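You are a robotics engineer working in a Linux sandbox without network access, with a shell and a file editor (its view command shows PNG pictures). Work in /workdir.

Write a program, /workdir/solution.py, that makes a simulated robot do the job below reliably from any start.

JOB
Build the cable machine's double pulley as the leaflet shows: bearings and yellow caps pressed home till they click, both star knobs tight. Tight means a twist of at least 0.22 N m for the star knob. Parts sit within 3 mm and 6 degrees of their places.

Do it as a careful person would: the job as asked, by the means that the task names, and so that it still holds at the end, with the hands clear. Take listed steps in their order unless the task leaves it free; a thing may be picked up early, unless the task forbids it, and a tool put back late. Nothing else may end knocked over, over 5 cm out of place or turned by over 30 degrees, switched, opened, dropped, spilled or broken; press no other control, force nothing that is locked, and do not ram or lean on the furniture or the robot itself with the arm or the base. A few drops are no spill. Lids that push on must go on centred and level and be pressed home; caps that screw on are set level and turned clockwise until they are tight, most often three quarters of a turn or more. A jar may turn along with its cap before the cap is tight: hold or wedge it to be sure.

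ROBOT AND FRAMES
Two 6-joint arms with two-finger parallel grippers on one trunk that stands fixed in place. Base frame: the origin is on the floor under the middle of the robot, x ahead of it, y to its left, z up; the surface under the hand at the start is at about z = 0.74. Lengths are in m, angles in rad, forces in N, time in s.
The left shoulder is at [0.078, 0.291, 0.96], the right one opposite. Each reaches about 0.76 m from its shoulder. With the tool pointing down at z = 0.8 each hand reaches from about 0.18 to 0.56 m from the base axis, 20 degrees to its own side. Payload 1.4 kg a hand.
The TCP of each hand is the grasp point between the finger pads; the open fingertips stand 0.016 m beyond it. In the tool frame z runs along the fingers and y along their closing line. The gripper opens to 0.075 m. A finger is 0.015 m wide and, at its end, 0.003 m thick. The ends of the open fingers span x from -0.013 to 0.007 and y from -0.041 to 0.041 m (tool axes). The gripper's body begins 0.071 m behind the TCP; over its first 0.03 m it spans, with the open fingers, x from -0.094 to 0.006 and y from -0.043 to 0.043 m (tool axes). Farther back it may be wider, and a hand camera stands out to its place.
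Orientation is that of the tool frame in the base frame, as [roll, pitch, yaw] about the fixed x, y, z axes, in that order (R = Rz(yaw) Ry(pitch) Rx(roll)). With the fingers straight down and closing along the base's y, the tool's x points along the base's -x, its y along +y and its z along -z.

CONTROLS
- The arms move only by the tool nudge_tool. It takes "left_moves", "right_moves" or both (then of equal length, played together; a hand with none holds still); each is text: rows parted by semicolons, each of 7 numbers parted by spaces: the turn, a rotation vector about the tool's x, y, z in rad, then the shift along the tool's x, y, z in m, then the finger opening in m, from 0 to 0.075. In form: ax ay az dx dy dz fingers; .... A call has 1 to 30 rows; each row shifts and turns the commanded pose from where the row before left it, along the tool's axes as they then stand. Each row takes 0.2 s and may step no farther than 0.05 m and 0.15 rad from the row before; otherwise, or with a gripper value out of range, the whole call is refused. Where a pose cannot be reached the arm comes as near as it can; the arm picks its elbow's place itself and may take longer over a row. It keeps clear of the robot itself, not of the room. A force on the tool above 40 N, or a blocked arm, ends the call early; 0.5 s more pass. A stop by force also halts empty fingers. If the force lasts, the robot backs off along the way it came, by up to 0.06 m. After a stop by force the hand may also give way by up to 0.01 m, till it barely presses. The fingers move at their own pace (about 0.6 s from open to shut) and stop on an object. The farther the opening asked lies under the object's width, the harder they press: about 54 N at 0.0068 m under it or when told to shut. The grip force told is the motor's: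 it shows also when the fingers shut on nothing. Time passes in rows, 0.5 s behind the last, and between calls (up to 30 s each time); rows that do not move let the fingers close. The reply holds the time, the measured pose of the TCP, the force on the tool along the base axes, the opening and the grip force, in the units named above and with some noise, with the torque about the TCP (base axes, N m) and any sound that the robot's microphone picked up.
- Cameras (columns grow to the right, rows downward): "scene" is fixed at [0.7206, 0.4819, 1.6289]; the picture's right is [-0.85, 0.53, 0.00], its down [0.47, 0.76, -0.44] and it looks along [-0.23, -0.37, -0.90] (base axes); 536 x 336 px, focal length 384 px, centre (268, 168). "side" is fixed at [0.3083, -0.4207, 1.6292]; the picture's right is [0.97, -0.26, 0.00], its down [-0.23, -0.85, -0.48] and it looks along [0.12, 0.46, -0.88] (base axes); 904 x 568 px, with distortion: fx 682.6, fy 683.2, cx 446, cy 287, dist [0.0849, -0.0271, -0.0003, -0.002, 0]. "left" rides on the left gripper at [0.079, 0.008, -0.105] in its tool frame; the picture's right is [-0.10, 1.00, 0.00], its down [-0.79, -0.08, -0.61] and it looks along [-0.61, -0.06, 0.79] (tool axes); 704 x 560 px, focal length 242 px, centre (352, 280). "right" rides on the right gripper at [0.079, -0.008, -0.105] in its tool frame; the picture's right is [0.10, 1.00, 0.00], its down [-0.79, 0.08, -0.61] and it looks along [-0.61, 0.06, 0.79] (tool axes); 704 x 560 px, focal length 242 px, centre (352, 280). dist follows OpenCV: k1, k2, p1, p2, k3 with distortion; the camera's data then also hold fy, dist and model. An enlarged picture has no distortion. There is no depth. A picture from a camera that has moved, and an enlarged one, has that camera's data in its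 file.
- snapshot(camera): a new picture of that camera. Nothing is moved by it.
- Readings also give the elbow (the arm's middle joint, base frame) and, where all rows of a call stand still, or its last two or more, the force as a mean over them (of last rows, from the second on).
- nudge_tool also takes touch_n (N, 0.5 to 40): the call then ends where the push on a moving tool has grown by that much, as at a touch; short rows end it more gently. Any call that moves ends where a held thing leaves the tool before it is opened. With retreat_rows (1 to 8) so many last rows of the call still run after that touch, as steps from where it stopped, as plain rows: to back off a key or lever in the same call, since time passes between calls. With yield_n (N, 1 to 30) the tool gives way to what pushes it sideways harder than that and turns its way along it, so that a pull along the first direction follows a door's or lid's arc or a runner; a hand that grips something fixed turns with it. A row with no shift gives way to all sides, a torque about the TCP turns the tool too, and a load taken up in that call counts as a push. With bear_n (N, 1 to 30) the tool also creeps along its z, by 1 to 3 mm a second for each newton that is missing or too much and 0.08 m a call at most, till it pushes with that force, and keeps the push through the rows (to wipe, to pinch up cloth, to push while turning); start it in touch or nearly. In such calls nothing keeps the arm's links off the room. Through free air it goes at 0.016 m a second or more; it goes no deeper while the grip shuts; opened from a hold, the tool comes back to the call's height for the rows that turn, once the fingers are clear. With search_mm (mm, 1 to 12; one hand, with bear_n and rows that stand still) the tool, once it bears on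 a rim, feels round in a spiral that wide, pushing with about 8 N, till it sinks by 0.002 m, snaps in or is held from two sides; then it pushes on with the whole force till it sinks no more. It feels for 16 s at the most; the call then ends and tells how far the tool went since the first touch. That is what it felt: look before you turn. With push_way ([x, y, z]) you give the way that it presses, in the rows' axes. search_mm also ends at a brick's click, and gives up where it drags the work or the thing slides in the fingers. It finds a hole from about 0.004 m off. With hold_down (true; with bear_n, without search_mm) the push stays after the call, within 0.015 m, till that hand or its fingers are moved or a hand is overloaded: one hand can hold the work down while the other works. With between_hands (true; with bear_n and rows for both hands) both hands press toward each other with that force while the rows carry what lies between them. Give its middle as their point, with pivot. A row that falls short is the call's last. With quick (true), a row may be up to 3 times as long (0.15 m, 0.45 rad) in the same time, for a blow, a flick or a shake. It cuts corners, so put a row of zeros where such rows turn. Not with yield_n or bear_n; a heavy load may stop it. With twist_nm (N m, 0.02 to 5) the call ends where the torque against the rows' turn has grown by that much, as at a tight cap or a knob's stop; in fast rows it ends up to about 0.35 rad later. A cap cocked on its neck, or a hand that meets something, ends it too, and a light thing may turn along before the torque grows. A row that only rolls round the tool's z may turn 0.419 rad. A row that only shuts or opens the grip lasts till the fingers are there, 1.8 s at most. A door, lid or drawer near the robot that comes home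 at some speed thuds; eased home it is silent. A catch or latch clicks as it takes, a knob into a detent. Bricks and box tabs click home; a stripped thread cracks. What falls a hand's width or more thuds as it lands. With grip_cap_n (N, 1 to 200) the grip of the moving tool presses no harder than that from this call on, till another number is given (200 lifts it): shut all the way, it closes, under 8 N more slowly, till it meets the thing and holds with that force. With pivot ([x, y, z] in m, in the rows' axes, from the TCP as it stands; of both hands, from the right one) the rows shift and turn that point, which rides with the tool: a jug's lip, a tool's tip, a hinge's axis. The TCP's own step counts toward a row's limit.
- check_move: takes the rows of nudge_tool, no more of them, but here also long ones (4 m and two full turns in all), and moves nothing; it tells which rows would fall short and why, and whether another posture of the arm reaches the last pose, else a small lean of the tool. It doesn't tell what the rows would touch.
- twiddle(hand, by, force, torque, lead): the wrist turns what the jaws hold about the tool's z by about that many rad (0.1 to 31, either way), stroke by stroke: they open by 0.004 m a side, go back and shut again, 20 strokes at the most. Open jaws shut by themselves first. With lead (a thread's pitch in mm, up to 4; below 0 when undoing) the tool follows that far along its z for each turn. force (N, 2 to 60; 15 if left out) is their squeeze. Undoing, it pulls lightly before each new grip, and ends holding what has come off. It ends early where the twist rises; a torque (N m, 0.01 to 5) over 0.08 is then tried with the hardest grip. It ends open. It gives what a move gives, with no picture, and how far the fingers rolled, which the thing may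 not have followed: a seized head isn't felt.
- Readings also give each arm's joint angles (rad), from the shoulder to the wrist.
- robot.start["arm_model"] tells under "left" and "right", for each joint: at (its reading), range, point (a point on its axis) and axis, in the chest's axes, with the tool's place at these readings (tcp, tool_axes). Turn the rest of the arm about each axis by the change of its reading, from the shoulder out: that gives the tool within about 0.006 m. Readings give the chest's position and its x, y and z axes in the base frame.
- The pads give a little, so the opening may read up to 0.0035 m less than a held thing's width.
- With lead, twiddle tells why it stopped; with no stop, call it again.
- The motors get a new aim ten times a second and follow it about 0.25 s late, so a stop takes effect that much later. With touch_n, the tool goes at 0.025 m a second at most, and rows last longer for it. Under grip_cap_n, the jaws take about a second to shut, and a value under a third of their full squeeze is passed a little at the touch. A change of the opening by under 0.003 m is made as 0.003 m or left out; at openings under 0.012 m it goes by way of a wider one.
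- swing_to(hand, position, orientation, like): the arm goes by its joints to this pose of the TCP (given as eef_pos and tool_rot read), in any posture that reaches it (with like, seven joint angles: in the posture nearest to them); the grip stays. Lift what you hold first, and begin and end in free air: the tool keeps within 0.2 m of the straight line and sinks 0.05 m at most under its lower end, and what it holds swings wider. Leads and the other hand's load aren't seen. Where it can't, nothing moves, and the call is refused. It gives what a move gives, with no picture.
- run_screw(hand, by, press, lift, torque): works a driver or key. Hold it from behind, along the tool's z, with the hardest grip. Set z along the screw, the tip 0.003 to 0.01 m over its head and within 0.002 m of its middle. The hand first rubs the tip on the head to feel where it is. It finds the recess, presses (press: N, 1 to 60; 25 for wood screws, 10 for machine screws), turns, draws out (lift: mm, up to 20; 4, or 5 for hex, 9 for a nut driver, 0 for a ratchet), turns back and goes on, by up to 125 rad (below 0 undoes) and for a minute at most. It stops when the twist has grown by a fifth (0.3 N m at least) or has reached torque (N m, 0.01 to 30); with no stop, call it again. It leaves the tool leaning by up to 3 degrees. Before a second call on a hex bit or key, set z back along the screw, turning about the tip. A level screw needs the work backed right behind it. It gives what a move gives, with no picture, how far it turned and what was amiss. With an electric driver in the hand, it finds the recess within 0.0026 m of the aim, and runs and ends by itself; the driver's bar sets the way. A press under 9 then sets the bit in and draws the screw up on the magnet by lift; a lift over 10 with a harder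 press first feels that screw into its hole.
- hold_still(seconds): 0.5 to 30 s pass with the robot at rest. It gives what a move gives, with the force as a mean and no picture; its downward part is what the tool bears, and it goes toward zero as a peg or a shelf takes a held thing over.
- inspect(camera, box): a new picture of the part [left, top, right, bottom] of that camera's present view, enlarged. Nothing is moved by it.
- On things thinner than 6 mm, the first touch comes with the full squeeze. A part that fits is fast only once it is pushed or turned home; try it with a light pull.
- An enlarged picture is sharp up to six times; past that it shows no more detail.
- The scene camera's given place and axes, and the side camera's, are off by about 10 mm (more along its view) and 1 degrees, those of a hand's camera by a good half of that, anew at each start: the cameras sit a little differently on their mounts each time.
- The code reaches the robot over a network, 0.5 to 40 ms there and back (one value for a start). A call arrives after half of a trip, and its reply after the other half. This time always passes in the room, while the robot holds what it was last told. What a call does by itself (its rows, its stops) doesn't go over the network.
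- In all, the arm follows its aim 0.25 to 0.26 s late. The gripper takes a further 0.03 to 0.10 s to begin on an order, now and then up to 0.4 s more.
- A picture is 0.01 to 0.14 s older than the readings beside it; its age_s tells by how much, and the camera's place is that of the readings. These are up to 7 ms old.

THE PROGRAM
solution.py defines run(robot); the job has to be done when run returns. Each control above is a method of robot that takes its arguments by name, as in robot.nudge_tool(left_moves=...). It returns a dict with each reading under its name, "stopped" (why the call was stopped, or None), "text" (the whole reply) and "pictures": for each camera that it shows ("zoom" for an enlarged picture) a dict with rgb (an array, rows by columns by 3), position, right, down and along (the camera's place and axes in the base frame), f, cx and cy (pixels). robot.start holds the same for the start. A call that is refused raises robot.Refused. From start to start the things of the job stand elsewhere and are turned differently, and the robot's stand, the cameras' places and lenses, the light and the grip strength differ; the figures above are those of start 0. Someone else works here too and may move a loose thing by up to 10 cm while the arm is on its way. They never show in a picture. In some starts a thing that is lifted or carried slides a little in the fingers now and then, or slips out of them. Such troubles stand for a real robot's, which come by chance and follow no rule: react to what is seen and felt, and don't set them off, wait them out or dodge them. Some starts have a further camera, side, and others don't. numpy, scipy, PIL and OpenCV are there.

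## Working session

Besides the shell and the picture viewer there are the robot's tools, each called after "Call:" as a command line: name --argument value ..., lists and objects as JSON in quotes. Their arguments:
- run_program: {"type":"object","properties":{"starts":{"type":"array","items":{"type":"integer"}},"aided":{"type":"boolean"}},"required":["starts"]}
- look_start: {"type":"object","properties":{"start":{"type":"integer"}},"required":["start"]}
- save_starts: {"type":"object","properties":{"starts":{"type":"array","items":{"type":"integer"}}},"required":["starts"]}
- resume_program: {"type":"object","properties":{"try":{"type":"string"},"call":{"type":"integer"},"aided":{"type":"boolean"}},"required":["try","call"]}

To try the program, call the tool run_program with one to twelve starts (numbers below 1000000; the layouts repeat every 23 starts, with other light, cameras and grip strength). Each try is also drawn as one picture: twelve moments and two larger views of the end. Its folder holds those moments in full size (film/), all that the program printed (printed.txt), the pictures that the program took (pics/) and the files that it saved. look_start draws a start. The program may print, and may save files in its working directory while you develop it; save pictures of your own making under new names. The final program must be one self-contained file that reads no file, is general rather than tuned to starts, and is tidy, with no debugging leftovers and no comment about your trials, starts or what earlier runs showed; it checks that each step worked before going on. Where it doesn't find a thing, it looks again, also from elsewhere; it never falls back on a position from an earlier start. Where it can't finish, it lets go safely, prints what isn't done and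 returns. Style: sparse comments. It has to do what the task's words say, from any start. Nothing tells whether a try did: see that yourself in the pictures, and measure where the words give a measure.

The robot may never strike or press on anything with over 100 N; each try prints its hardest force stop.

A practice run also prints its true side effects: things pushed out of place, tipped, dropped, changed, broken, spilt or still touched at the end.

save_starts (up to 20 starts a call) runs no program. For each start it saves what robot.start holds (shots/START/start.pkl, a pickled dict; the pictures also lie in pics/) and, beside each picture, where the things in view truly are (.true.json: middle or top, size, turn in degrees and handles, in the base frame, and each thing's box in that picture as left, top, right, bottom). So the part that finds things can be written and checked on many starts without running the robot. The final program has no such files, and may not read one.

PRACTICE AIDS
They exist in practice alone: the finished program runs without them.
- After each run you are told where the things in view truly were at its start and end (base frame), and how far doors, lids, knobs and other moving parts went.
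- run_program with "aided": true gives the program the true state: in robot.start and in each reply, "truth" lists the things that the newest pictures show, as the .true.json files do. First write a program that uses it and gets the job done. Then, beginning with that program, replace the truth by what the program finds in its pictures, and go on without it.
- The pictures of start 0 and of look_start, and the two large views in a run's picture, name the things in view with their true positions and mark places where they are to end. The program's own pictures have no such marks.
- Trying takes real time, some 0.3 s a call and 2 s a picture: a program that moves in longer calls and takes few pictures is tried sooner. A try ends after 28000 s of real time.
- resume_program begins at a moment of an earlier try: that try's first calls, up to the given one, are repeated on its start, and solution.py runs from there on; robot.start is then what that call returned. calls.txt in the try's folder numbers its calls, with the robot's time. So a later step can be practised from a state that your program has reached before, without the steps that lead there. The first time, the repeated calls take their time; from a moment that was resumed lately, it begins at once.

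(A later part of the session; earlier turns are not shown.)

Call:
run_program --starts '[12,13,14,15,16,17,18,19,20,21,22]'

```text
start 12: the program ran to its end; ended at 2466 s after 1449 calls; force stops 0; side effects: none; picture: runs/022_start12/film.png
truly, at the start (base frame, m): axle plate middle [0.521, 0.101, 0.77], turned -69.0 degrees; axle spacer middle [0.34, 0.101, 0.744], turned 95.0 degrees; axle spacer middle [0.44, 0.434, 0.744], turned -27.0 degrees; cable sheave middle [0.277, 0.288, 0.749], turned 78.0 degrees; axle spacer middle [0.452, 0.307, 0.744], turned -45.0 degrees; axle spacer middle [0.589, 0.274, 0.744], turned 127.0 degrees; cable sheave middle [0.409, 0.226, 0.749], turned -77.0 degrees; guard sleeve middle [0.675, -0.171, 0.757], turned -90.0 degrees; guard sleeve middle [0.616, -0.084, 0.757], turned 116.0 degrees; guard sleeve middle [0.678, -0.056, 0.757], turned 112.0 degrees; cover plate middle [0.652, 0.079, 0.756], turned -95.0 degrees; ball bearing middle [0.406, 0.118, 0.744], turned 28.0 degrees; star knob middle [0.379, -0.307, 0.752], turned -35.0 degrees; ball bearing middle [0.498, 0.372, 0.744], turned -136.0 degrees; star knob middle [0.363, 0.005, 0.752], turned -144.0 degrees; post cap middle [0.416, -0.11, 0.747], turned -70.0 degrees
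truly, at the end (base frame, m): axle plate middle [0.463, -0.001, 0.77], turned -92.0 degrees; axle spacer middle [0.461, -0.042, 0.775], turned 48.0 degrees; axle spacer middle [0.466, 0.04, 0.775], turned -145.0 degrees; cable sheave middle [0.461, -0.042, 0.762], turned 62.0 degrees; axle spacer middle [0.462, -0.042, 0.749], turned -138.0 degrees; axle spacer middle [0.465, 0.04, 0.749], turned 34.0 degrees; cable sheave middle [0.466, 0.04, 0.762], turned -154.0 degrees; guard sleeve middle [0.46, -0.082, 0.762], turned -9.0 degrees; guard sleeve middle [0.466, 0.08, 0.762], turned -179.0 degrees; guard sleeve middle [0.463, -0.001, 0.762], turned 169.0 degrees; cover plate middle [0.463, -0.002, 0.782], turned 88.0 degrees; ball bearing middle [0.461, -0.042, 0.766], turned -33.0 degrees; star knob middle [0.462, -0.042, 0.796], turned 118.0 degrees; ball bearing middle [0.466, 0.04, 0.766], turned 108.0 degrees; star knob middle [0.465, 0.04, 0.796], turned 132.0 degrees; post cap middle [0.46, -0.082, 0.792], turned -14.0 degrees
The double pulley is built.

start 13: the program ran to its end; ended at 1766 s after 1066 calls; force stops 0; side effects: none; picture: runs/022_start13/film.png
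truly, at the start (base frame, m): axle plate middle [0.502, 0.08, 0.77], turned -75.0 degrees; axle spacer middle [0.589, 0.144, 0.744], turned 76.0 degrees; axle spacer middle [0.448, 0.209, 0.744], turned -160.0 degrees; cable sheave middle [0.635, 0.207, 0.749], turned 72.0 degrees; axle spacer middle [0.297, 0.185, 0.744], turned -96.0 degrees; axle spacer middle [0.35, 0.228, 0.744], turned 64.0 degrees; cable sheave middle [0.525, 0.287, 0.749], turned -71.0 degrees; guard sleeve middle [0.413, 0.037, 0.757], turned -101.0 degrees; guard sleeve middle [0.368, 0.034, 0.757], turned -105.0 degrees; guard sleeve middle [0.495, -0.162, 0.757], turned -101.0 degrees; cover plate middle [0.612, 0.014, 0.756], turned -97.0 degrees; ball bearing middle [0.55, 0.411, 0.744], turned -72.0 degrees; star knob middle [0.442, -0.237, 0.752], turned -17.0 degrees; ball bearing middle [0.496, 0.372, 0.744], turned -73.0 degrees; star knob middle [0.648, -0.4, 0.752], turned -174.0 degrees; post cap middle [0.323, -0.02, 0.747], turned 41.0 degrees
truly, at the end (base frame, m): axle plate middle [0.231, -0.022, 0.77], turned -101.0 degrees; axle spacer middle [0.223, -0.062, 0.775], turned -25.0 degrees; axle spacer middle [0.238, 0.019, 0.775], turned 114.0 degrees; cable sheave middle [0.223, -0.062, 0.762], turned 2.0 degrees; axle spacer middle [0.239, 0.018, 0.749], turned -79.0 degrees; axle spacer middle [0.223, -0.062, 0.749], turned -25.0 degrees; cable sheave middle [0.238, 0.019, 0.762], turned -177.0 degrees; guard sleeve middle [0.215, -0.102, 0.762], turned -69.0 degrees; guard sleeve middle [0.246, 0.057, 0.762], turned -73.0 degrees; guard sleeve middle [0.231, -0.021, 0.762], turned -48.0 degrees; cover plate middle [0.231, -0.021, 0.782], turned -101.0 degrees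; ball bearing middle [0.238, 0.019, 0.766], turned 169.0 degrees; star knob middle [0.238, 0.019, 0.796], turned 39.0 degrees; ball bearing middle [0.223, -0.062, 0.766], turned 171.0 degrees; star knob middle [0.223, -0.062, 0.805], turned 99.0 degrees; post cap middle [0.323, -0.02, 0.747], turned 41.0 degrees
Not mounted: 1 x star knob, 3 x cap

start 14: the program ran to its end; ended at 1275 s after 826 calls; force stops 0; side effects: none; picture: runs/022_start14/film.png
truly, at the start (base frame, m): axle plate middle [0.337, 0.059, 0.77], turned -43.0 degrees; axle spacer middle [0.466, 0.031, 0.744], turned 71.0 degrees; axle spacer middle [0.599, 0.365, 0.744], turned 62.0 degrees; cable sheave middle [0.394, 0.242, 0.749], turned -153.0 degrees; axle spacer middle [0.499, 0.299, 0.744], turned -5.0 degrees; axle spacer middle [0.572, 0.034, 0.744], turned 91.0 degrees; cable sheave middle [0.441, 0.356, 0.749], turned 98.0 degrees; guard sleeve middle [0.51, -0.304, 0.757], turned 13.0 degrees; guard sleeve middle [0.512, 0.155, 0.757], turned -109.0 degrees; guard sleeve middle [0.306, -0.299, 0.757], turned -10.0 degrees; cover plate middle [0.653, -0.001, 0.756], turned -90.0 degrees; ball bearing middle [0.573, 0.187, 0.744], turned 30.0 degrees; star knob middle [0.342, -0.09, 0.752], turned 54.0 degrees; ball bearing middle [0.642, 0.191, 0.744], turned -90.0 degrees; star knob middle [0.496, -0.081, 0.752], turned 10.0 degrees; post cap middle [0.579, -0.138, 0.747], turned -103.0 degrees
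truly, at the end (base frame, m): axle plate middle [0.291, 0.008, 0.77], turned -105.0 degrees; axle spacer middle [0.302, 0.048, 0.749], turned 102.0 degrees; axle spacer middle [0.301, 0.048, 0.775], turned -57.0 degrees; cable sheave middle [0.279, -0.031, 0.762], turned 117.0 degrees; axle spacer middle [0.28, -0.032, 0.749], turned -112.0 degrees; axle spacer middle [0.28, -0.032, 0.775], turned 15.0 degrees; cable sheave middle [0.302, 0.048, 0.762], turned -27.0 degrees; guard sleeve middle [0.312, 0.086, 0.762], turned 88.0 degrees; guard sleeve middle [0.291, 0.009, 0.762], turned 173.0 degrees; guard sleeve middle [0.269, -0.07, 0.762], turned 9.0 degrees; cover plate middle [0.653, -0.001, 0.756], turned -90.0 degrees; ball bearing middle [0.302, 0.048, 0.766], turned -49.0 degrees; star knob middle [0.342, -0.09, 0.752], turned 54.0 degrees; ball bearing middle [0.279, -0.031, 0.766], turned 164.0 degrees; star knob middle [0.496, -0.081, 0.752], turned 10.0 degrees; post cap middle [0.579, -0.138, 0.747], turned -103.0 degrees
Not mounted: 1 x cover plate, 2 x star knob, 3 x cap

start 15: the program ran to its end; ended at 2037 s after 1183 calls; force stops 0; side effects: none; picture: runs/022_start15/film.png
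truly, at the start (base frame, m): axle plate middle [0.518, -0.033, 0.77], turned -87.0 degrees; axle spacer middle [0.37, 0.188, 0.744], turned -41.0 degrees; axle spacer middle [0.455, -0.21, 0.744], turned -51.0 degrees; cable sheave middle [0.347, 0.065, 0.749], turned -95.0 degrees; axle spacer middle [0.352, 0.272, 0.744], turned 6.0 degrees; axle spacer middle [0.493, 0.097, 0.744], turned -127.0 degrees; cable sheave middle [0.556, 0.198, 0.749], turned 177.0 degrees; guard sleeve middle [0.451, -0.253, 0.757], turned -41.0 degrees; guard sleeve middle [0.556, -0.188, 0.757], turned -22.0 degrees; guard sleeve middle [0.37, -0.324, 0.757], turned 125.0 degrees; cover plate middle [0.623, 0.051, 0.756], turned -78.0 degrees; ball bearing middle [0.667, -0.136, 0.744], turned 84.0 degrees; star knob middle [0.368, -0.023, 0.752], turned 106.0 degrees; ball bearing middle [0.471, 0.249, 0.744], turned -55.0 degrees; star knob middle [0.526, -0.306, 0.752], turned -47.0 degrees; post cap middle [0.622, -0.315, 0.747], turned -122.0 degrees
truly, at the end (base frame, m): axle plate middle [0.287, -0.058, 0.77], turned -77.0 degrees; axle spacer middle [0.297, -0.098, 0.749], turned -102.0 degrees; axle spacer middle [0.297, -0.097, 0.775], turned -8.0 degrees; cable sheave middle [0.296, -0.097, 0.762], turned -142.0 degrees; axle spacer middle [0.277, -0.018, 0.775], turned -71.0 degrees; axle spacer middle [0.278, -0.018, 0.749], turned -175.0 degrees; cable sheave middle [0.277, -0.017, 0.762], turned 119.0 degrees; guard sleeve middle [0.287, -0.058, 0.762], turned 57.0 degrees; guard sleeve middle [0.269, 0.021, 0.762], turned 61.0 degrees; guard sleeve middle [0.306, -0.136, 0.762], turned -136.0 degrees; cover plate middle [0.288, -0.058, 0.782], turned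 -77.0 degrees; ball bearing middle [0.296, -0.097, 0.766], turned -170.0 degrees; star knob middle [0.297, -0.097, 0.796], turned 161.0 degrees; ball bearing middle [0.277, -0.017, 0.766], turned -133.0 degrees; star knob middle [0.278, -0.018, 0.796], turned 66.0 degrees; post cap middle [0.287, -0.058, 0.792], turned -17.0 degrees
The double pulley is built.

start 16: the program ran to its end; ended at 2249 s after 1321 calls; force stops 0; side effects: none; picture: runs/022_start16/film.png
truly, at the start (base frame, m): axle plate middle [0.479, -0.1, 0.77], turned -87.0 degrees; axle spacer middle [0.639, 0.138, 0.744], turned 73.0 degrees; axle spacer middle [0.43, 0.102, 0.744], turned -12.0 degrees; cable sheave middle [0.387, 0.256, 0.749], turned 129.0 degrees; axle spacer middle [0.498, 0.069, 0.744], turned 146.0 degrees; axle spacer middle [0.666, -0.112, 0.744], turned -124.0 degrees; cable sheave middle [0.55, 0.138, 0.749], turned 14.0 degrees; guard sleeve middle [0.686, 0.097, 0.757], turned 101.0 degrees; guard sleeve middle [0.358, 0.019, 0.757], turned 65.0 degrees; guard sleeve middle [0.548, -0.245, 0.757], turned 129.0 degrees; cover plate middle [0.601, -0.008, 0.756], turned -91.0 degrees; ball bearing middle [0.643, 0.357, 0.744], turned 10.0 degrees; star knob middle [0.509, -0.484, 0.752], turned 46.0 degrees; ball bearing middle [0.363, 0.076, 0.744], turned -61.0 degrees; star knob middle [0.285, -0.091, 0.752], turned 65.0 degrees; post cap middle [0.654, -0.26, 0.747], turned 128.0 degrees
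truly, at the end (base frame, m): axle plate middle [0.302, 0.099, 0.77], turned -106.0 degrees; axle spacer middle [0.313, 0.138, 0.775], turned -19.0 degrees; axle spacer middle [0.314, 0.138, 0.749], turned 17.0 degrees; cable sheave middle [0.292, 0.059, 0.762], turned 36.0 degrees; axle spacer middle [0.292, 0.059, 0.749], turned 67.0 degrees; axle spacer middle [0.291, 0.059, 0.775], turned -53.0 degrees; cable sheave middle [0.313, 0.138, 0.762], turned -79.0 degrees; guard sleeve middle [0.28, 0.021, 0.762], turned -13.0 degrees; guard sleeve middle [0.325, 0.177, 0.762], turned 90.0 degrees; guard sleeve middle [0.302, 0.098, 0.762], turned -158.0 degrees; cover plate middle [0.303, 0.099, 0.782], turned -106.0 degrees; ball bearing middle [0.313, 0.138, 0.766], turned -92.0 degrees; star knob middle [0.314, 0.138, 0.796], turned 155.0 degrees; ball bearing middle [0.292, 0.059, 0.766], turned -155.0 degrees; star knob middle [0.291, 0.059, 0.796], turned 15.0 degrees; post cap middle [0.28, 0.021, 0.792], turned -161.0 degrees
The double pulley is built.

start 17: the program ran to its end; ended at 2373 s after 1390 calls; force stops 0; side effects: none; picture: runs/022_start17/film.png
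truly, at the start (base frame, m): axle plate middle [0.531, 0.046, 0.77], turned -96.0 degrees; axle spacer middle [0.64, 0.249, 0.744], turned -149.0 degrees; axle spacer middle [0.641, 0.343, 0.744], turned -154.0 degrees; cable sheave middle [0.46, 0.342, 0.749], turned 153.0 degrees; axle spacer middle [0.351, 0.157, 0.744], turned -158.0 degrees; axle spacer middle [0.683, 0.051, 0.744], turned 23.0 degrees; cable sheave middle [0.547, 0.341, 0.749], turned 169.0 degrees; guard sleeve middle [0.532, 0.185, 0.757], turned 79.0 degrees; guard sleeve middle [0.311, -0.011, 0.757], turned -110.0 degrees; guard sleeve middle [0.635, -0.191, 0.757], turned 37.0 degrees; cover plate middle [0.623, 0.07, 0.756], turned -90.0 degrees; ball bearing middle [0.428, 0.215, 0.744], turned -151.0 degrees; star knob middle [0.632, -0.09, 0.752], turned 34.0 degrees; ball bearing middle [0.368, 0.096, 0.744], turned -120.0 degrees; star knob middle [0.283, -0.083, 0.752], turned -10.0 degrees; post cap middle [0.438, -0.169, 0.747], turned -69.0 degrees
truly, at the end (base frame, m): axle plate middle [0.379, -0.01, 0.77], turned -118.0 degrees; axle spacer middle [0.399, 0.026, 0.749], turned 99.0 degrees; axle spacer middle [0.36, -0.046, 0.775], turned 91.0 degrees; cable sheave middle [0.398, 0.027, 0.762], turned 35.0 degrees; axle spacer middle [0.36, -0.046, 0.749], turned -156.0 degrees; axle spacer middle [0.398, 0.026, 0.775], turned -79.0 degrees; cable sheave middle [0.359, -0.046, 0.762], turned 54.0 degrees; guard sleeve middle [0.379, -0.01, 0.762], turned -28.0 degrees; guard sleeve middle [0.341, -0.082, 0.762], turned -112.0 degrees; guard sleeve middle [0.417, 0.062, 0.762], turned 73.0 degrees; cover plate middle [0.38, -0.009, 0.782], turned 62.0 degrees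; ball bearing middle [0.398, 0.027, 0.766], turned 111.0 degrees; star knob middle [0.398, 0.026, 0.796], turned 47.0 degrees; ball bearing middle [0.359, -0.046, 0.766], turned -104.0 degrees; star knob middle [0.36, -0.046, 0.796], turned 38.0 degrees; post cap middle [0.379, -0.01, 0.792], turned -18.0 degrees
The double pulley is built.

start 18: the program ran to its end; ended at 2224 s after 1296 calls; force stops 0; side effects: none; picture: runs/022_start18/film.png
truly, at the start (base frame, m): axle plate middle [0.532, 0.171, 0.77], turned 178.0 degrees; axle spacer middle [0.687, 0.262, 0.744], turned 4.0 degrees; axle spacer middle [0.617, 0.374, 0.744], turned -26.0 degrees; cable sheave middle [0.552, 0.273, 0.749], turned -173.0 degrees; axle spacer middle [0.511, 0.366, 0.744], turned 174.0 degrees; axle spacer middle [0.672, 0.345, 0.744], turned 179.0 degrees; cable sheave middle [0.339, 0.314, 0.749], turned 161.0 degrees; guard sleeve middle [0.556, 0.083, 0.757], turned -178.0 degrees; guard sleeve middle [0.428, -0.23, 0.757], turned -7.0 degrees; guard sleeve middle [0.424, -0.153, 0.757], turned -96.0 degrees; cover plate middle [0.673, 0.02, 0.756], turned -90.0 degrees; ball bearing middle [0.529, -0.198, 0.744], turned 69.0 degrees; star knob middle [0.504, -0.269, 0.752], turned 128.0 degrees; ball bearing middle [0.489, 0.055, 0.744], turned -106.0 degrees; star knob middle [0.591, 0.023, 0.752], turned -62.0 degrees; post cap middle [0.603, -0.067, 0.747], turned -38.0 degrees
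truly, at the end (base frame, m): axle plate middle [0.312, -0.01, 0.77], turned 73.0 degrees; axle spacer middle [0.324, 0.029, 0.775], turned -100.0 degrees; axle spacer middle [0.301, -0.05, 0.749], turned -116.0 degrees; cable sheave middle [0.324, 0.029, 0.762], turned 82.0 degrees; axle spacer middle [0.325, 0.029, 0.749], turned 54.0 degrees; axle spacer middle [0.3, -0.049, 0.775], turned 73.0 degrees; cable sheave middle [0.3, -0.049, 0.762], turned 26.0 degrees; guard sleeve middle [0.289, -0.087, 0.762], turned 105.0 degrees; guard sleeve middle [0.336, 0.068, 0.762], turned 45.0 degrees; guard sleeve middle [0.312, -0.01, 0.762], turned -37.0 degrees; cover plate middle [0.312, -0.011, 0.782], turned 73.0 degrees; ball bearing middle [0.324, 0.029, 0.766], turned 133.0 degrees; star knob middle [0.324, 0.029, 0.796], turned -165.0 degrees; ball bearing middle [0.3, -0.049, 0.766], turned -69.0 degrees; star knob middle [0.301, -0.049, 0.796], turned -155.0 degrees; post cap middle [0.289, -0.088, 0.792], turned 5.0 degrees
The double pulley is built.

start 19: the program ran to its end; ended at 410 s after 316 calls; force stops 0; side effects: none; picture: runs/022_start19/film.png
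truly, at the start (base frame, m): axle plate middle [0.5, 0.085, 0.77], turned -88.0 degrees; axle spacer middle [0.483, 0.223, 0.744], turned -102.0 degrees; axle spacer middle [0.421, -0.043, 0.744], turned 73.0 degrees; cable sheave middle [0.388, 0.155, 0.749], turned -160.0 degrees; axle spacer middle [0.298, 0.203, 0.744], turned -91.0 degrees; axle spacer middle [0.615, 0.256, 0.744], turned -89.0 degrees; cable sheave middle [0.444, 0.48, 0.749], turned -160.0 degrees; guard sleeve middle [0.546, -0.278, 0.757], turned -58.0 degrees; guard sleeve middle [0.647, -0.067, 0.757], turned -163.0 degrees; guard sleeve middle [0.464, -0.078, 0.757], turned -52.0 degrees; cover plate middle [0.603, 0.122, 0.756], turned -107.0 degrees; ball bearing middle [0.4, 0.062, 0.744], turned -106.0 degrees; star knob middle [0.585, -0.133, 0.752], turned -88.0 degrees; ball bearing middle [0.323, 0.271, 0.744], turned -171.0 degrees; star knob middle [0.457, -0.249, 0.752], turned 41.0 degrees; post cap middle [0.423, -0.115, 0.747], turned -150.0 degrees
truly, at the end (base frame, m): axle plate middle [0.5, 0.085, 0.77], turned -88.0 degrees; axle spacer middle [0.483, 0.223, 0.744], turned -102.0 degrees; axle spacer middle [0.421, -0.043, 0.744], turned 73.0 degrees; cable sheave middle [0.388, 0.155, 0.749], turned -160.0 degrees; axle spacer middle [0.298, 0.203, 0.744], turned -91.0 degrees; axle spacer middle [0.615, 0.256, 0.744], turned -89.0 degrees; cable sheave middle [0.444, 0.48, 0.749], turned -160.0 degrees; guard sleeve middle [0.546, -0.278, 0.757], turned -58.0 degrees; guard sleeve middle [0.647, -0.067, 0.757], turned -163.0 degrees; guard sleeve middle [0.464, -0.078, 0.757], turned -52.0 degrees; cover plate middle [0.603, 0.122, 0.756], turned -107.0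 degrees; ball bearing middle [0.4, 0.062, 0.744], turned -106.0 degrees; star knob middle [0.585, -0.133, 0.752], turned -88.0 degrees; ball bearing middle [0.323, 0.271, 0.744], turned -171.0 degrees; star knob middle [0.457, -0.249, 0.752], turned 41.0 degrees; post cap middle [0.423, -0.115, 0.747], turned -150.0 degrees
Not mounted: 4 x spacer, 2 x sheave, 2 x bearing, 3 x sleeve, 1 x cover plate, 2 x star knob, 3 x cap

start 20: the program ran to its end; ended at 2046 s after 1195 calls; force stops 0; side effects: none; picture: runs/022_start20/film.png
truly, at the start (base frame, m): axle plate middle [0.357, 0.15, 0.77], turned -48.0 degrees; axle spacer middle [0.441, 0.32, 0.744], turned 121.0 degrees; axle spacer middle [0.476, 0.116, 0.744], turned 39.0 degrees; cable sheave middle [0.348, 0.364, 0.749], turned -124.0 degrees; axle spacer middle [0.683, 0.269, 0.744], turned 33.0 degrees; axle spacer middle [0.529, 0.178, 0.744], turned -30.0 degrees; cable sheave middle [0.574, 0.388, 0.749], turned 99.0 degrees; guard sleeve middle [0.271, -0.192, 0.757], turned 113.0 degrees; guard sleeve middle [0.384, -0.056, 0.757], turned -146.0 degrees; guard sleeve middle [0.668, 0.042, 0.757], turned 23.0 degrees; cover plate middle [0.605, 0.099, 0.756], turned -88.0 degrees; ball bearing middle [0.426, 0.455, 0.744], turned -118.0 degrees; star knob middle [0.544, -0.158, 0.752], turned 132.0 degrees; ball bearing middle [0.627, 0.553, 0.744], turned 127.0 degrees; star knob middle [0.619, -0.13, 0.752], turned -10.0 degrees; post cap middle [0.522, 0.127, 0.747], turned -126.0 degrees
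truly, at the end (base frame, m): axle plate middle [0.312, 0.008, 0.77], turned -106.0 degrees; axle spacer middle [0.3, -0.032, 0.749], turned 14.0 degrees; axle spacer middle [0.324, 0.047, 0.775], turned -34.0 degrees; cable sheave middle [0.323, 0.047, 0.762], turned 117.0 degrees; axle spacer middle [0.3, -0.032, 0.775], turned -71.0 degrees; axle spacer middle [0.324, 0.046, 0.749], turned -124.0 degrees; cable sheave middle [0.3, -0.032, 0.762], turned -26.0 degrees; guard sleeve middle [0.312, 0.008, 0.762], turned 129.0 degrees; guard sleeve middle [0.334, 0.085, 0.762], turned -112.0 degrees; guard sleeve middle [0.29, -0.07, 0.762], turned -91.0 degrees; cover plate middle [0.312, 0.007, 0.782], turned 74.0 degrees; ball bearing middle [0.323, 0.047, 0.766], turned 103.0 degrees; star knob middle [0.324, 0.047, 0.796], turned 120.0 degrees; ball bearing middle [0.3, -0.032, 0.766], turned -4.0 degrees; star knob middle [0.301, -0.032, 0.796], turned 43.0 degrees; post cap middle [0.289, -0.07, 0.792], turned 147.0 degrees
The double pulley is built.

start 21: the program ran to its end; ended at 2390 s after 1417 calls; force stops 0; side effects: none; picture: runs/022_start21/film.png
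truly, at the start (base frame, m): axle plate middle [0.494, 0.07, 0.77], turned -88.0 degrees; axle spacer middle [0.391, 0.219, 0.744], turned -82.0 degrees; axle spacer middle [0.681, 0.267, 0.744], turned -145.0 degrees; cable sheave middle [0.476, 0.34, 0.749], turned -88.0 degrees; axle spacer middle [0.709, 0.405, 0.744], turned 172.0 degrees; axle spacer middle [0.411, 0.317, 0.744], turned 68.0 degrees; cable sheave middle [0.469, 0.245, 0.749], turned 67.0 degrees; guard sleeve middle [0.679, 0.026, 0.757], turned -32.0 degrees; guard sleeve middle [0.363, -0.005, 0.757], turned 18.0 degrees; guard sleeve middle [0.427, -0.195, 0.757], turned 61.0 degrees; cover plate middle [0.602, 0.083, 0.756], turned -91.0 degrees; ball bearing middle [0.597, -0.045, 0.744], turned -1.0 degrees; star knob middle [0.282, -0.032, 0.752], turned 69.0 degrees; ball bearing middle [0.363, 0.062, 0.744], turned 36.0 degrees; star knob middle [0.491, -0.233, 0.752], turned 179.0 degrees; post cap middle [0.56, -0.166, 0.747], turned 161.0 degrees
truly, at the end (base frame, m): axle plate middle [0.399, 0.04, 0.77], turned -122.0 degrees; axle spacer middle [0.421, 0.075, 0.749], turned 166.0 degrees; axle spacer middle [0.421, 0.075, 0.775], turned 95.0 degrees; cable sheave middle [0.421, 0.075, 0.762], turned 146.0 degrees; axle spacer middle [0.378, 0.006, 0.775], turned 38.0 degrees; axle spacer middle [0.378, 0.005, 0.749], turned -53.0 degrees; cable sheave middle [0.377, 0.005, 0.762], turned -40.0 degrees; guard sleeve middle [0.357, -0.029, 0.762], turned -130.0 degrees; guard sleeve middle [0.442, 0.109, 0.762], turned -61.0 degrees; guard sleeve middle [0.4, 0.04, 0.762], turned 87.0 degrees; cover plate middle [0.4, 0.04, 0.782], turned -122.0 degrees; ball bearing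 middle [0.377, 0.005, 0.766], turned 13.0 degrees; star knob middle [0.378, 0.005, 0.796], turned -4.0 degrees; ball bearing middle [0.421, 0.075, 0.766], turned -56.0 degrees; star knob middle [0.421, 0.075, 0.796], turned -162.0 degrees; post cap middle [0.399, 0.04, 0.792], turned -157.0 degrees
The double pulley is built.

start 22: the program ran to its end; ended at 421 s after 313 calls; force stops 0; side effects: none; picture: runs/022_start22/film.png
truly, at the start (base frame, m): axle plate middle [0.53, 0.05, 0.77], turned -90.0 degrees; axle spacer middle [0.574, 0.213, 0.744], turned -107.0 degrees; axle spacer middle [0.382, 0.389, 0.744], turned 118.0 degrees; cable sheave middle [0.252, 0.295, 0.749], turned 167.0 degrees; axle spacer middle [0.4, 0.151, 0.744], turned 35.0 degrees; axle spacer middle [0.662, 0.232, 0.744], turned -117.0 degrees; cable sheave middle [0.532, 0.313, 0.749], turned 67.0 degrees; guard sleeve middle [0.522, -0.09, 0.757], turned -118.0 degrees; guard sleeve middle [0.615, -0.246, 0.757], turned 106.0 degrees; guard sleeve middle [0.601, 0.108, 0.757], turned 132.0 degrees; cover plate middle [0.669, 0.088, 0.756], turned -89.0 degrees; ball bearing middle [0.588, -0.107, 0.744], turned -142.0 degrees; star knob middle [0.59, -0.355, 0.752], turned -119.0 degrees; ball bearing middle [0.516, 0.519, 0.744], turned -126.0 degrees; star knob middle [0.642, -0.193, 0.752], turned -127.0 degrees; post cap middle [0.475, 0.165, 0.747], turned 117.0 degrees
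truly, at the end (base frame, m): axle plate middle [0.53, 0.05, 0.77], turned -90.0 degrees; axle spacer middle [0.574, 0.213, 0.744], turned -107.0 degrees; axle spacer middle [0.382, 0.389, 0.744], turned 118.0 degrees; cable sheave middle [0.252, 0.295, 0.749], turned 167.0 degrees; axle spacer middle [0.4, 0.151, 0.744], turned 35.0 degrees; axle spacer middle [0.662, 0.232, 0.744], turned -117.0 degrees; cable sheave middle [0.532, 0.313, 0.749], turned 67.0 degrees; guard sleeve middle [0.522, -0.09, 0.757], turned -118.0 degrees; guard sleeve middle [0.615, -0.246, 0.757], turned 106.0 degrees; guard sleeve middle [0.601, 0.108, 0.757], turned 132.0 degrees; cover plate middle [0.669, 0.088, 0.756], turned -89.0 degrees; ball bearing middle [0.588, -0.107, 0.744], turned -142.0 degrees; star knob middle [0.59, -0.355, 0.752], turned -119.0 degrees; ball bearing middle [0.516, 0.519, 0.744], turned -126.0 degrees; star knob middle [0.642, -0.193, 0.752], turned -127.0 degrees; post cap middle [0.475, 0.165, 0.747], turned 117.0 degrees
Not mounted: 4 x spacer, 2 x sheave, 2 x bearing, 3 x sleeve, 1 x cover plate, 2 x star knob, 3 x cap
```

```bash
cd /workdir; ls; ls runs | tail -30; wc -l dev/p*.py; for s in 13 14 19 22; do echo "=== $s"; grep -n "FAILED\|CRASH\|blocked\|   ! [^h]\|thud" runs/022_start$s/out.txt | head -30; done
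```

```text
__pycache__
dev
dev_old1
dev_old2
dev_old3
ov.py
pics
runs
shots
solution.py
start0
019_start7
019_start8
019_start9
020_start0
020_start1
020_start11
020_start25
020_start26
020_start27
020_start30
020_start31
020_start33
020_start5
020_start6
020_start9
021_start24
021_start32
021_start54
021_start56
022_start12
022_start13
022_start14
022_start15
022_start16
022_start17
022_start18
022_start19
022_start20
022_start21
022_start22
  180 dev/p1_core.py
  332 dev/p2_vision.py
  268 dev/p3_arm.py
  260 dev/p4_table.py
  872 dev/p5_job.py
   21 dev/plot.py
 1933 total
=== 13
495:803/128    ! right hand out of reach, approached as far as the arm can: row 1 (row 1: the arm would meet the robot's body; short by 0.013 m and 0.035 rad)
496:803/128 FAILED the right arm does not reach ['mount', 'screw', 'twist', '_logged', 'play']
555:908/142 FAILED no arm can turn the star knob ['mount', 'screw', 'best_stroke']
567:930/145 FAILED no arm can turn the star knob ['mount', 'screw', 'best_stroke']
579:952/148 FAILED no arm can turn the star knob ['mount', 'screw', 'best_stroke']
591:974/151 FAILED no arm can turn the star knob ['mount', 'screw', 'best_stroke']
603:996/154 FAILED no arm can turn the star knob ['mount', 'screw', 'best_stroke']
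614:1018/157 FAILED no arm can turn the star knob ['mount', 'screw', 'best_stroke']
625:1040/160 FAILED no arm can turn the star knob ['mount', 'screw', 'best_stroke']
637:1062/163 FAILED no arm can turn the star knob ['mount', 'screw', 'best_stroke']
=== 14
179:262/55    ! stopped in row 9 (left hand): the held thing left the tool; the commanded pose is now the measured one
180:262/55 FAILED stopped in row 9 (left hand): the held thing left the tool; the commanded pose is now the measured one ['mount', 'thread', 'lift', 'follow', '_logged', 'play']
402:607/119 FAILED there is no way to move the cover plate ['mount', 'fetch', 'bring', 'carry']
424:630/122 FAILED there is no way to move the cover plate ['mount', 'fetch', 'bring', 'carry']
447:658/126 FAILED there is no way to move the cover plate ['mount', 'fetch', 'bring', 'carry']
474:694/131 FAILED there is no way to move the cover plate ['mount', 'fetch', 'bring', 'carry']
498:722/135 FAILED there is no way to move the cover plate ['mount', 'fetch', 'bring', 'carry']
523:750/139 FAILED there is no way to move the cover plate ['mount', 'fetch', 'bring', 'carry']
550:796/145 FAILED there is no way to move the cover plate ['mount', 'fetch', 'bring', 'carry']
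571:824/149 FAILED there is no way to move the cover plate ['mount', 'fetch', 'bring', 'carry']
=== 19
12:41/15 FAILED the left camera does not find the axle plate ['survey', 'find_plate', 'calibrate']
24:80/30 FAILED the left camera does not find the axle plate ['survey', 'find_plate', 'calibrate']
36:119/45 FAILED the left camera does not find the axle plate ['survey', 'find_plate', 'calibrate']
48:158/60 FAILED the left camera does not find the axle plate ['survey', 'find_plate', 'calibrate']
60:197/75 FAILED the left camera does not find the axle plate ['survey', 'find_plate', 'calibrate']
72:236/90 FAILED the left camera does not find the axle plate ['survey', 'find_plate', 'calibrate']
84:275/105 FAILED the left camera does not find the axle plate ['survey', 'find_plate', 'calibrate']
96:314/120 FAILED the left camera does not find the axle plate ['survey', 'find_plate', 'calibrate']
=== 22
12:41/15 FAILED the left camera does not find the axle plate ['survey', 'find_plate', 'calibrate']
24:80/30 FAILED the left camera does not find the axle plate ['survey', 'find_plate', 'calibrate']
36:116/42 FAILED the left camera does not find the axle plate ['survey', 'find_plate', 'calibrate']
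48:155/57 FAILED the left camera does not find the axle plate ['survey', 'find_plate', 'calibrate']
60:194/72 FAILED the left camera does not find the axle plate ['survey', 'find_plate', 'calibrate']
72:233/87 FAILED the left camera does not find the axle plate ['survey', 'find_plate', 'calibrate']
84:272/102 FAILED the left camera does not find the axle plate ['survey', 'find_plate', 'calibrate']
96:311/117 FAILED the left camera does not find the axle plate ['survey', 'find_plate', 'calibrate']
```

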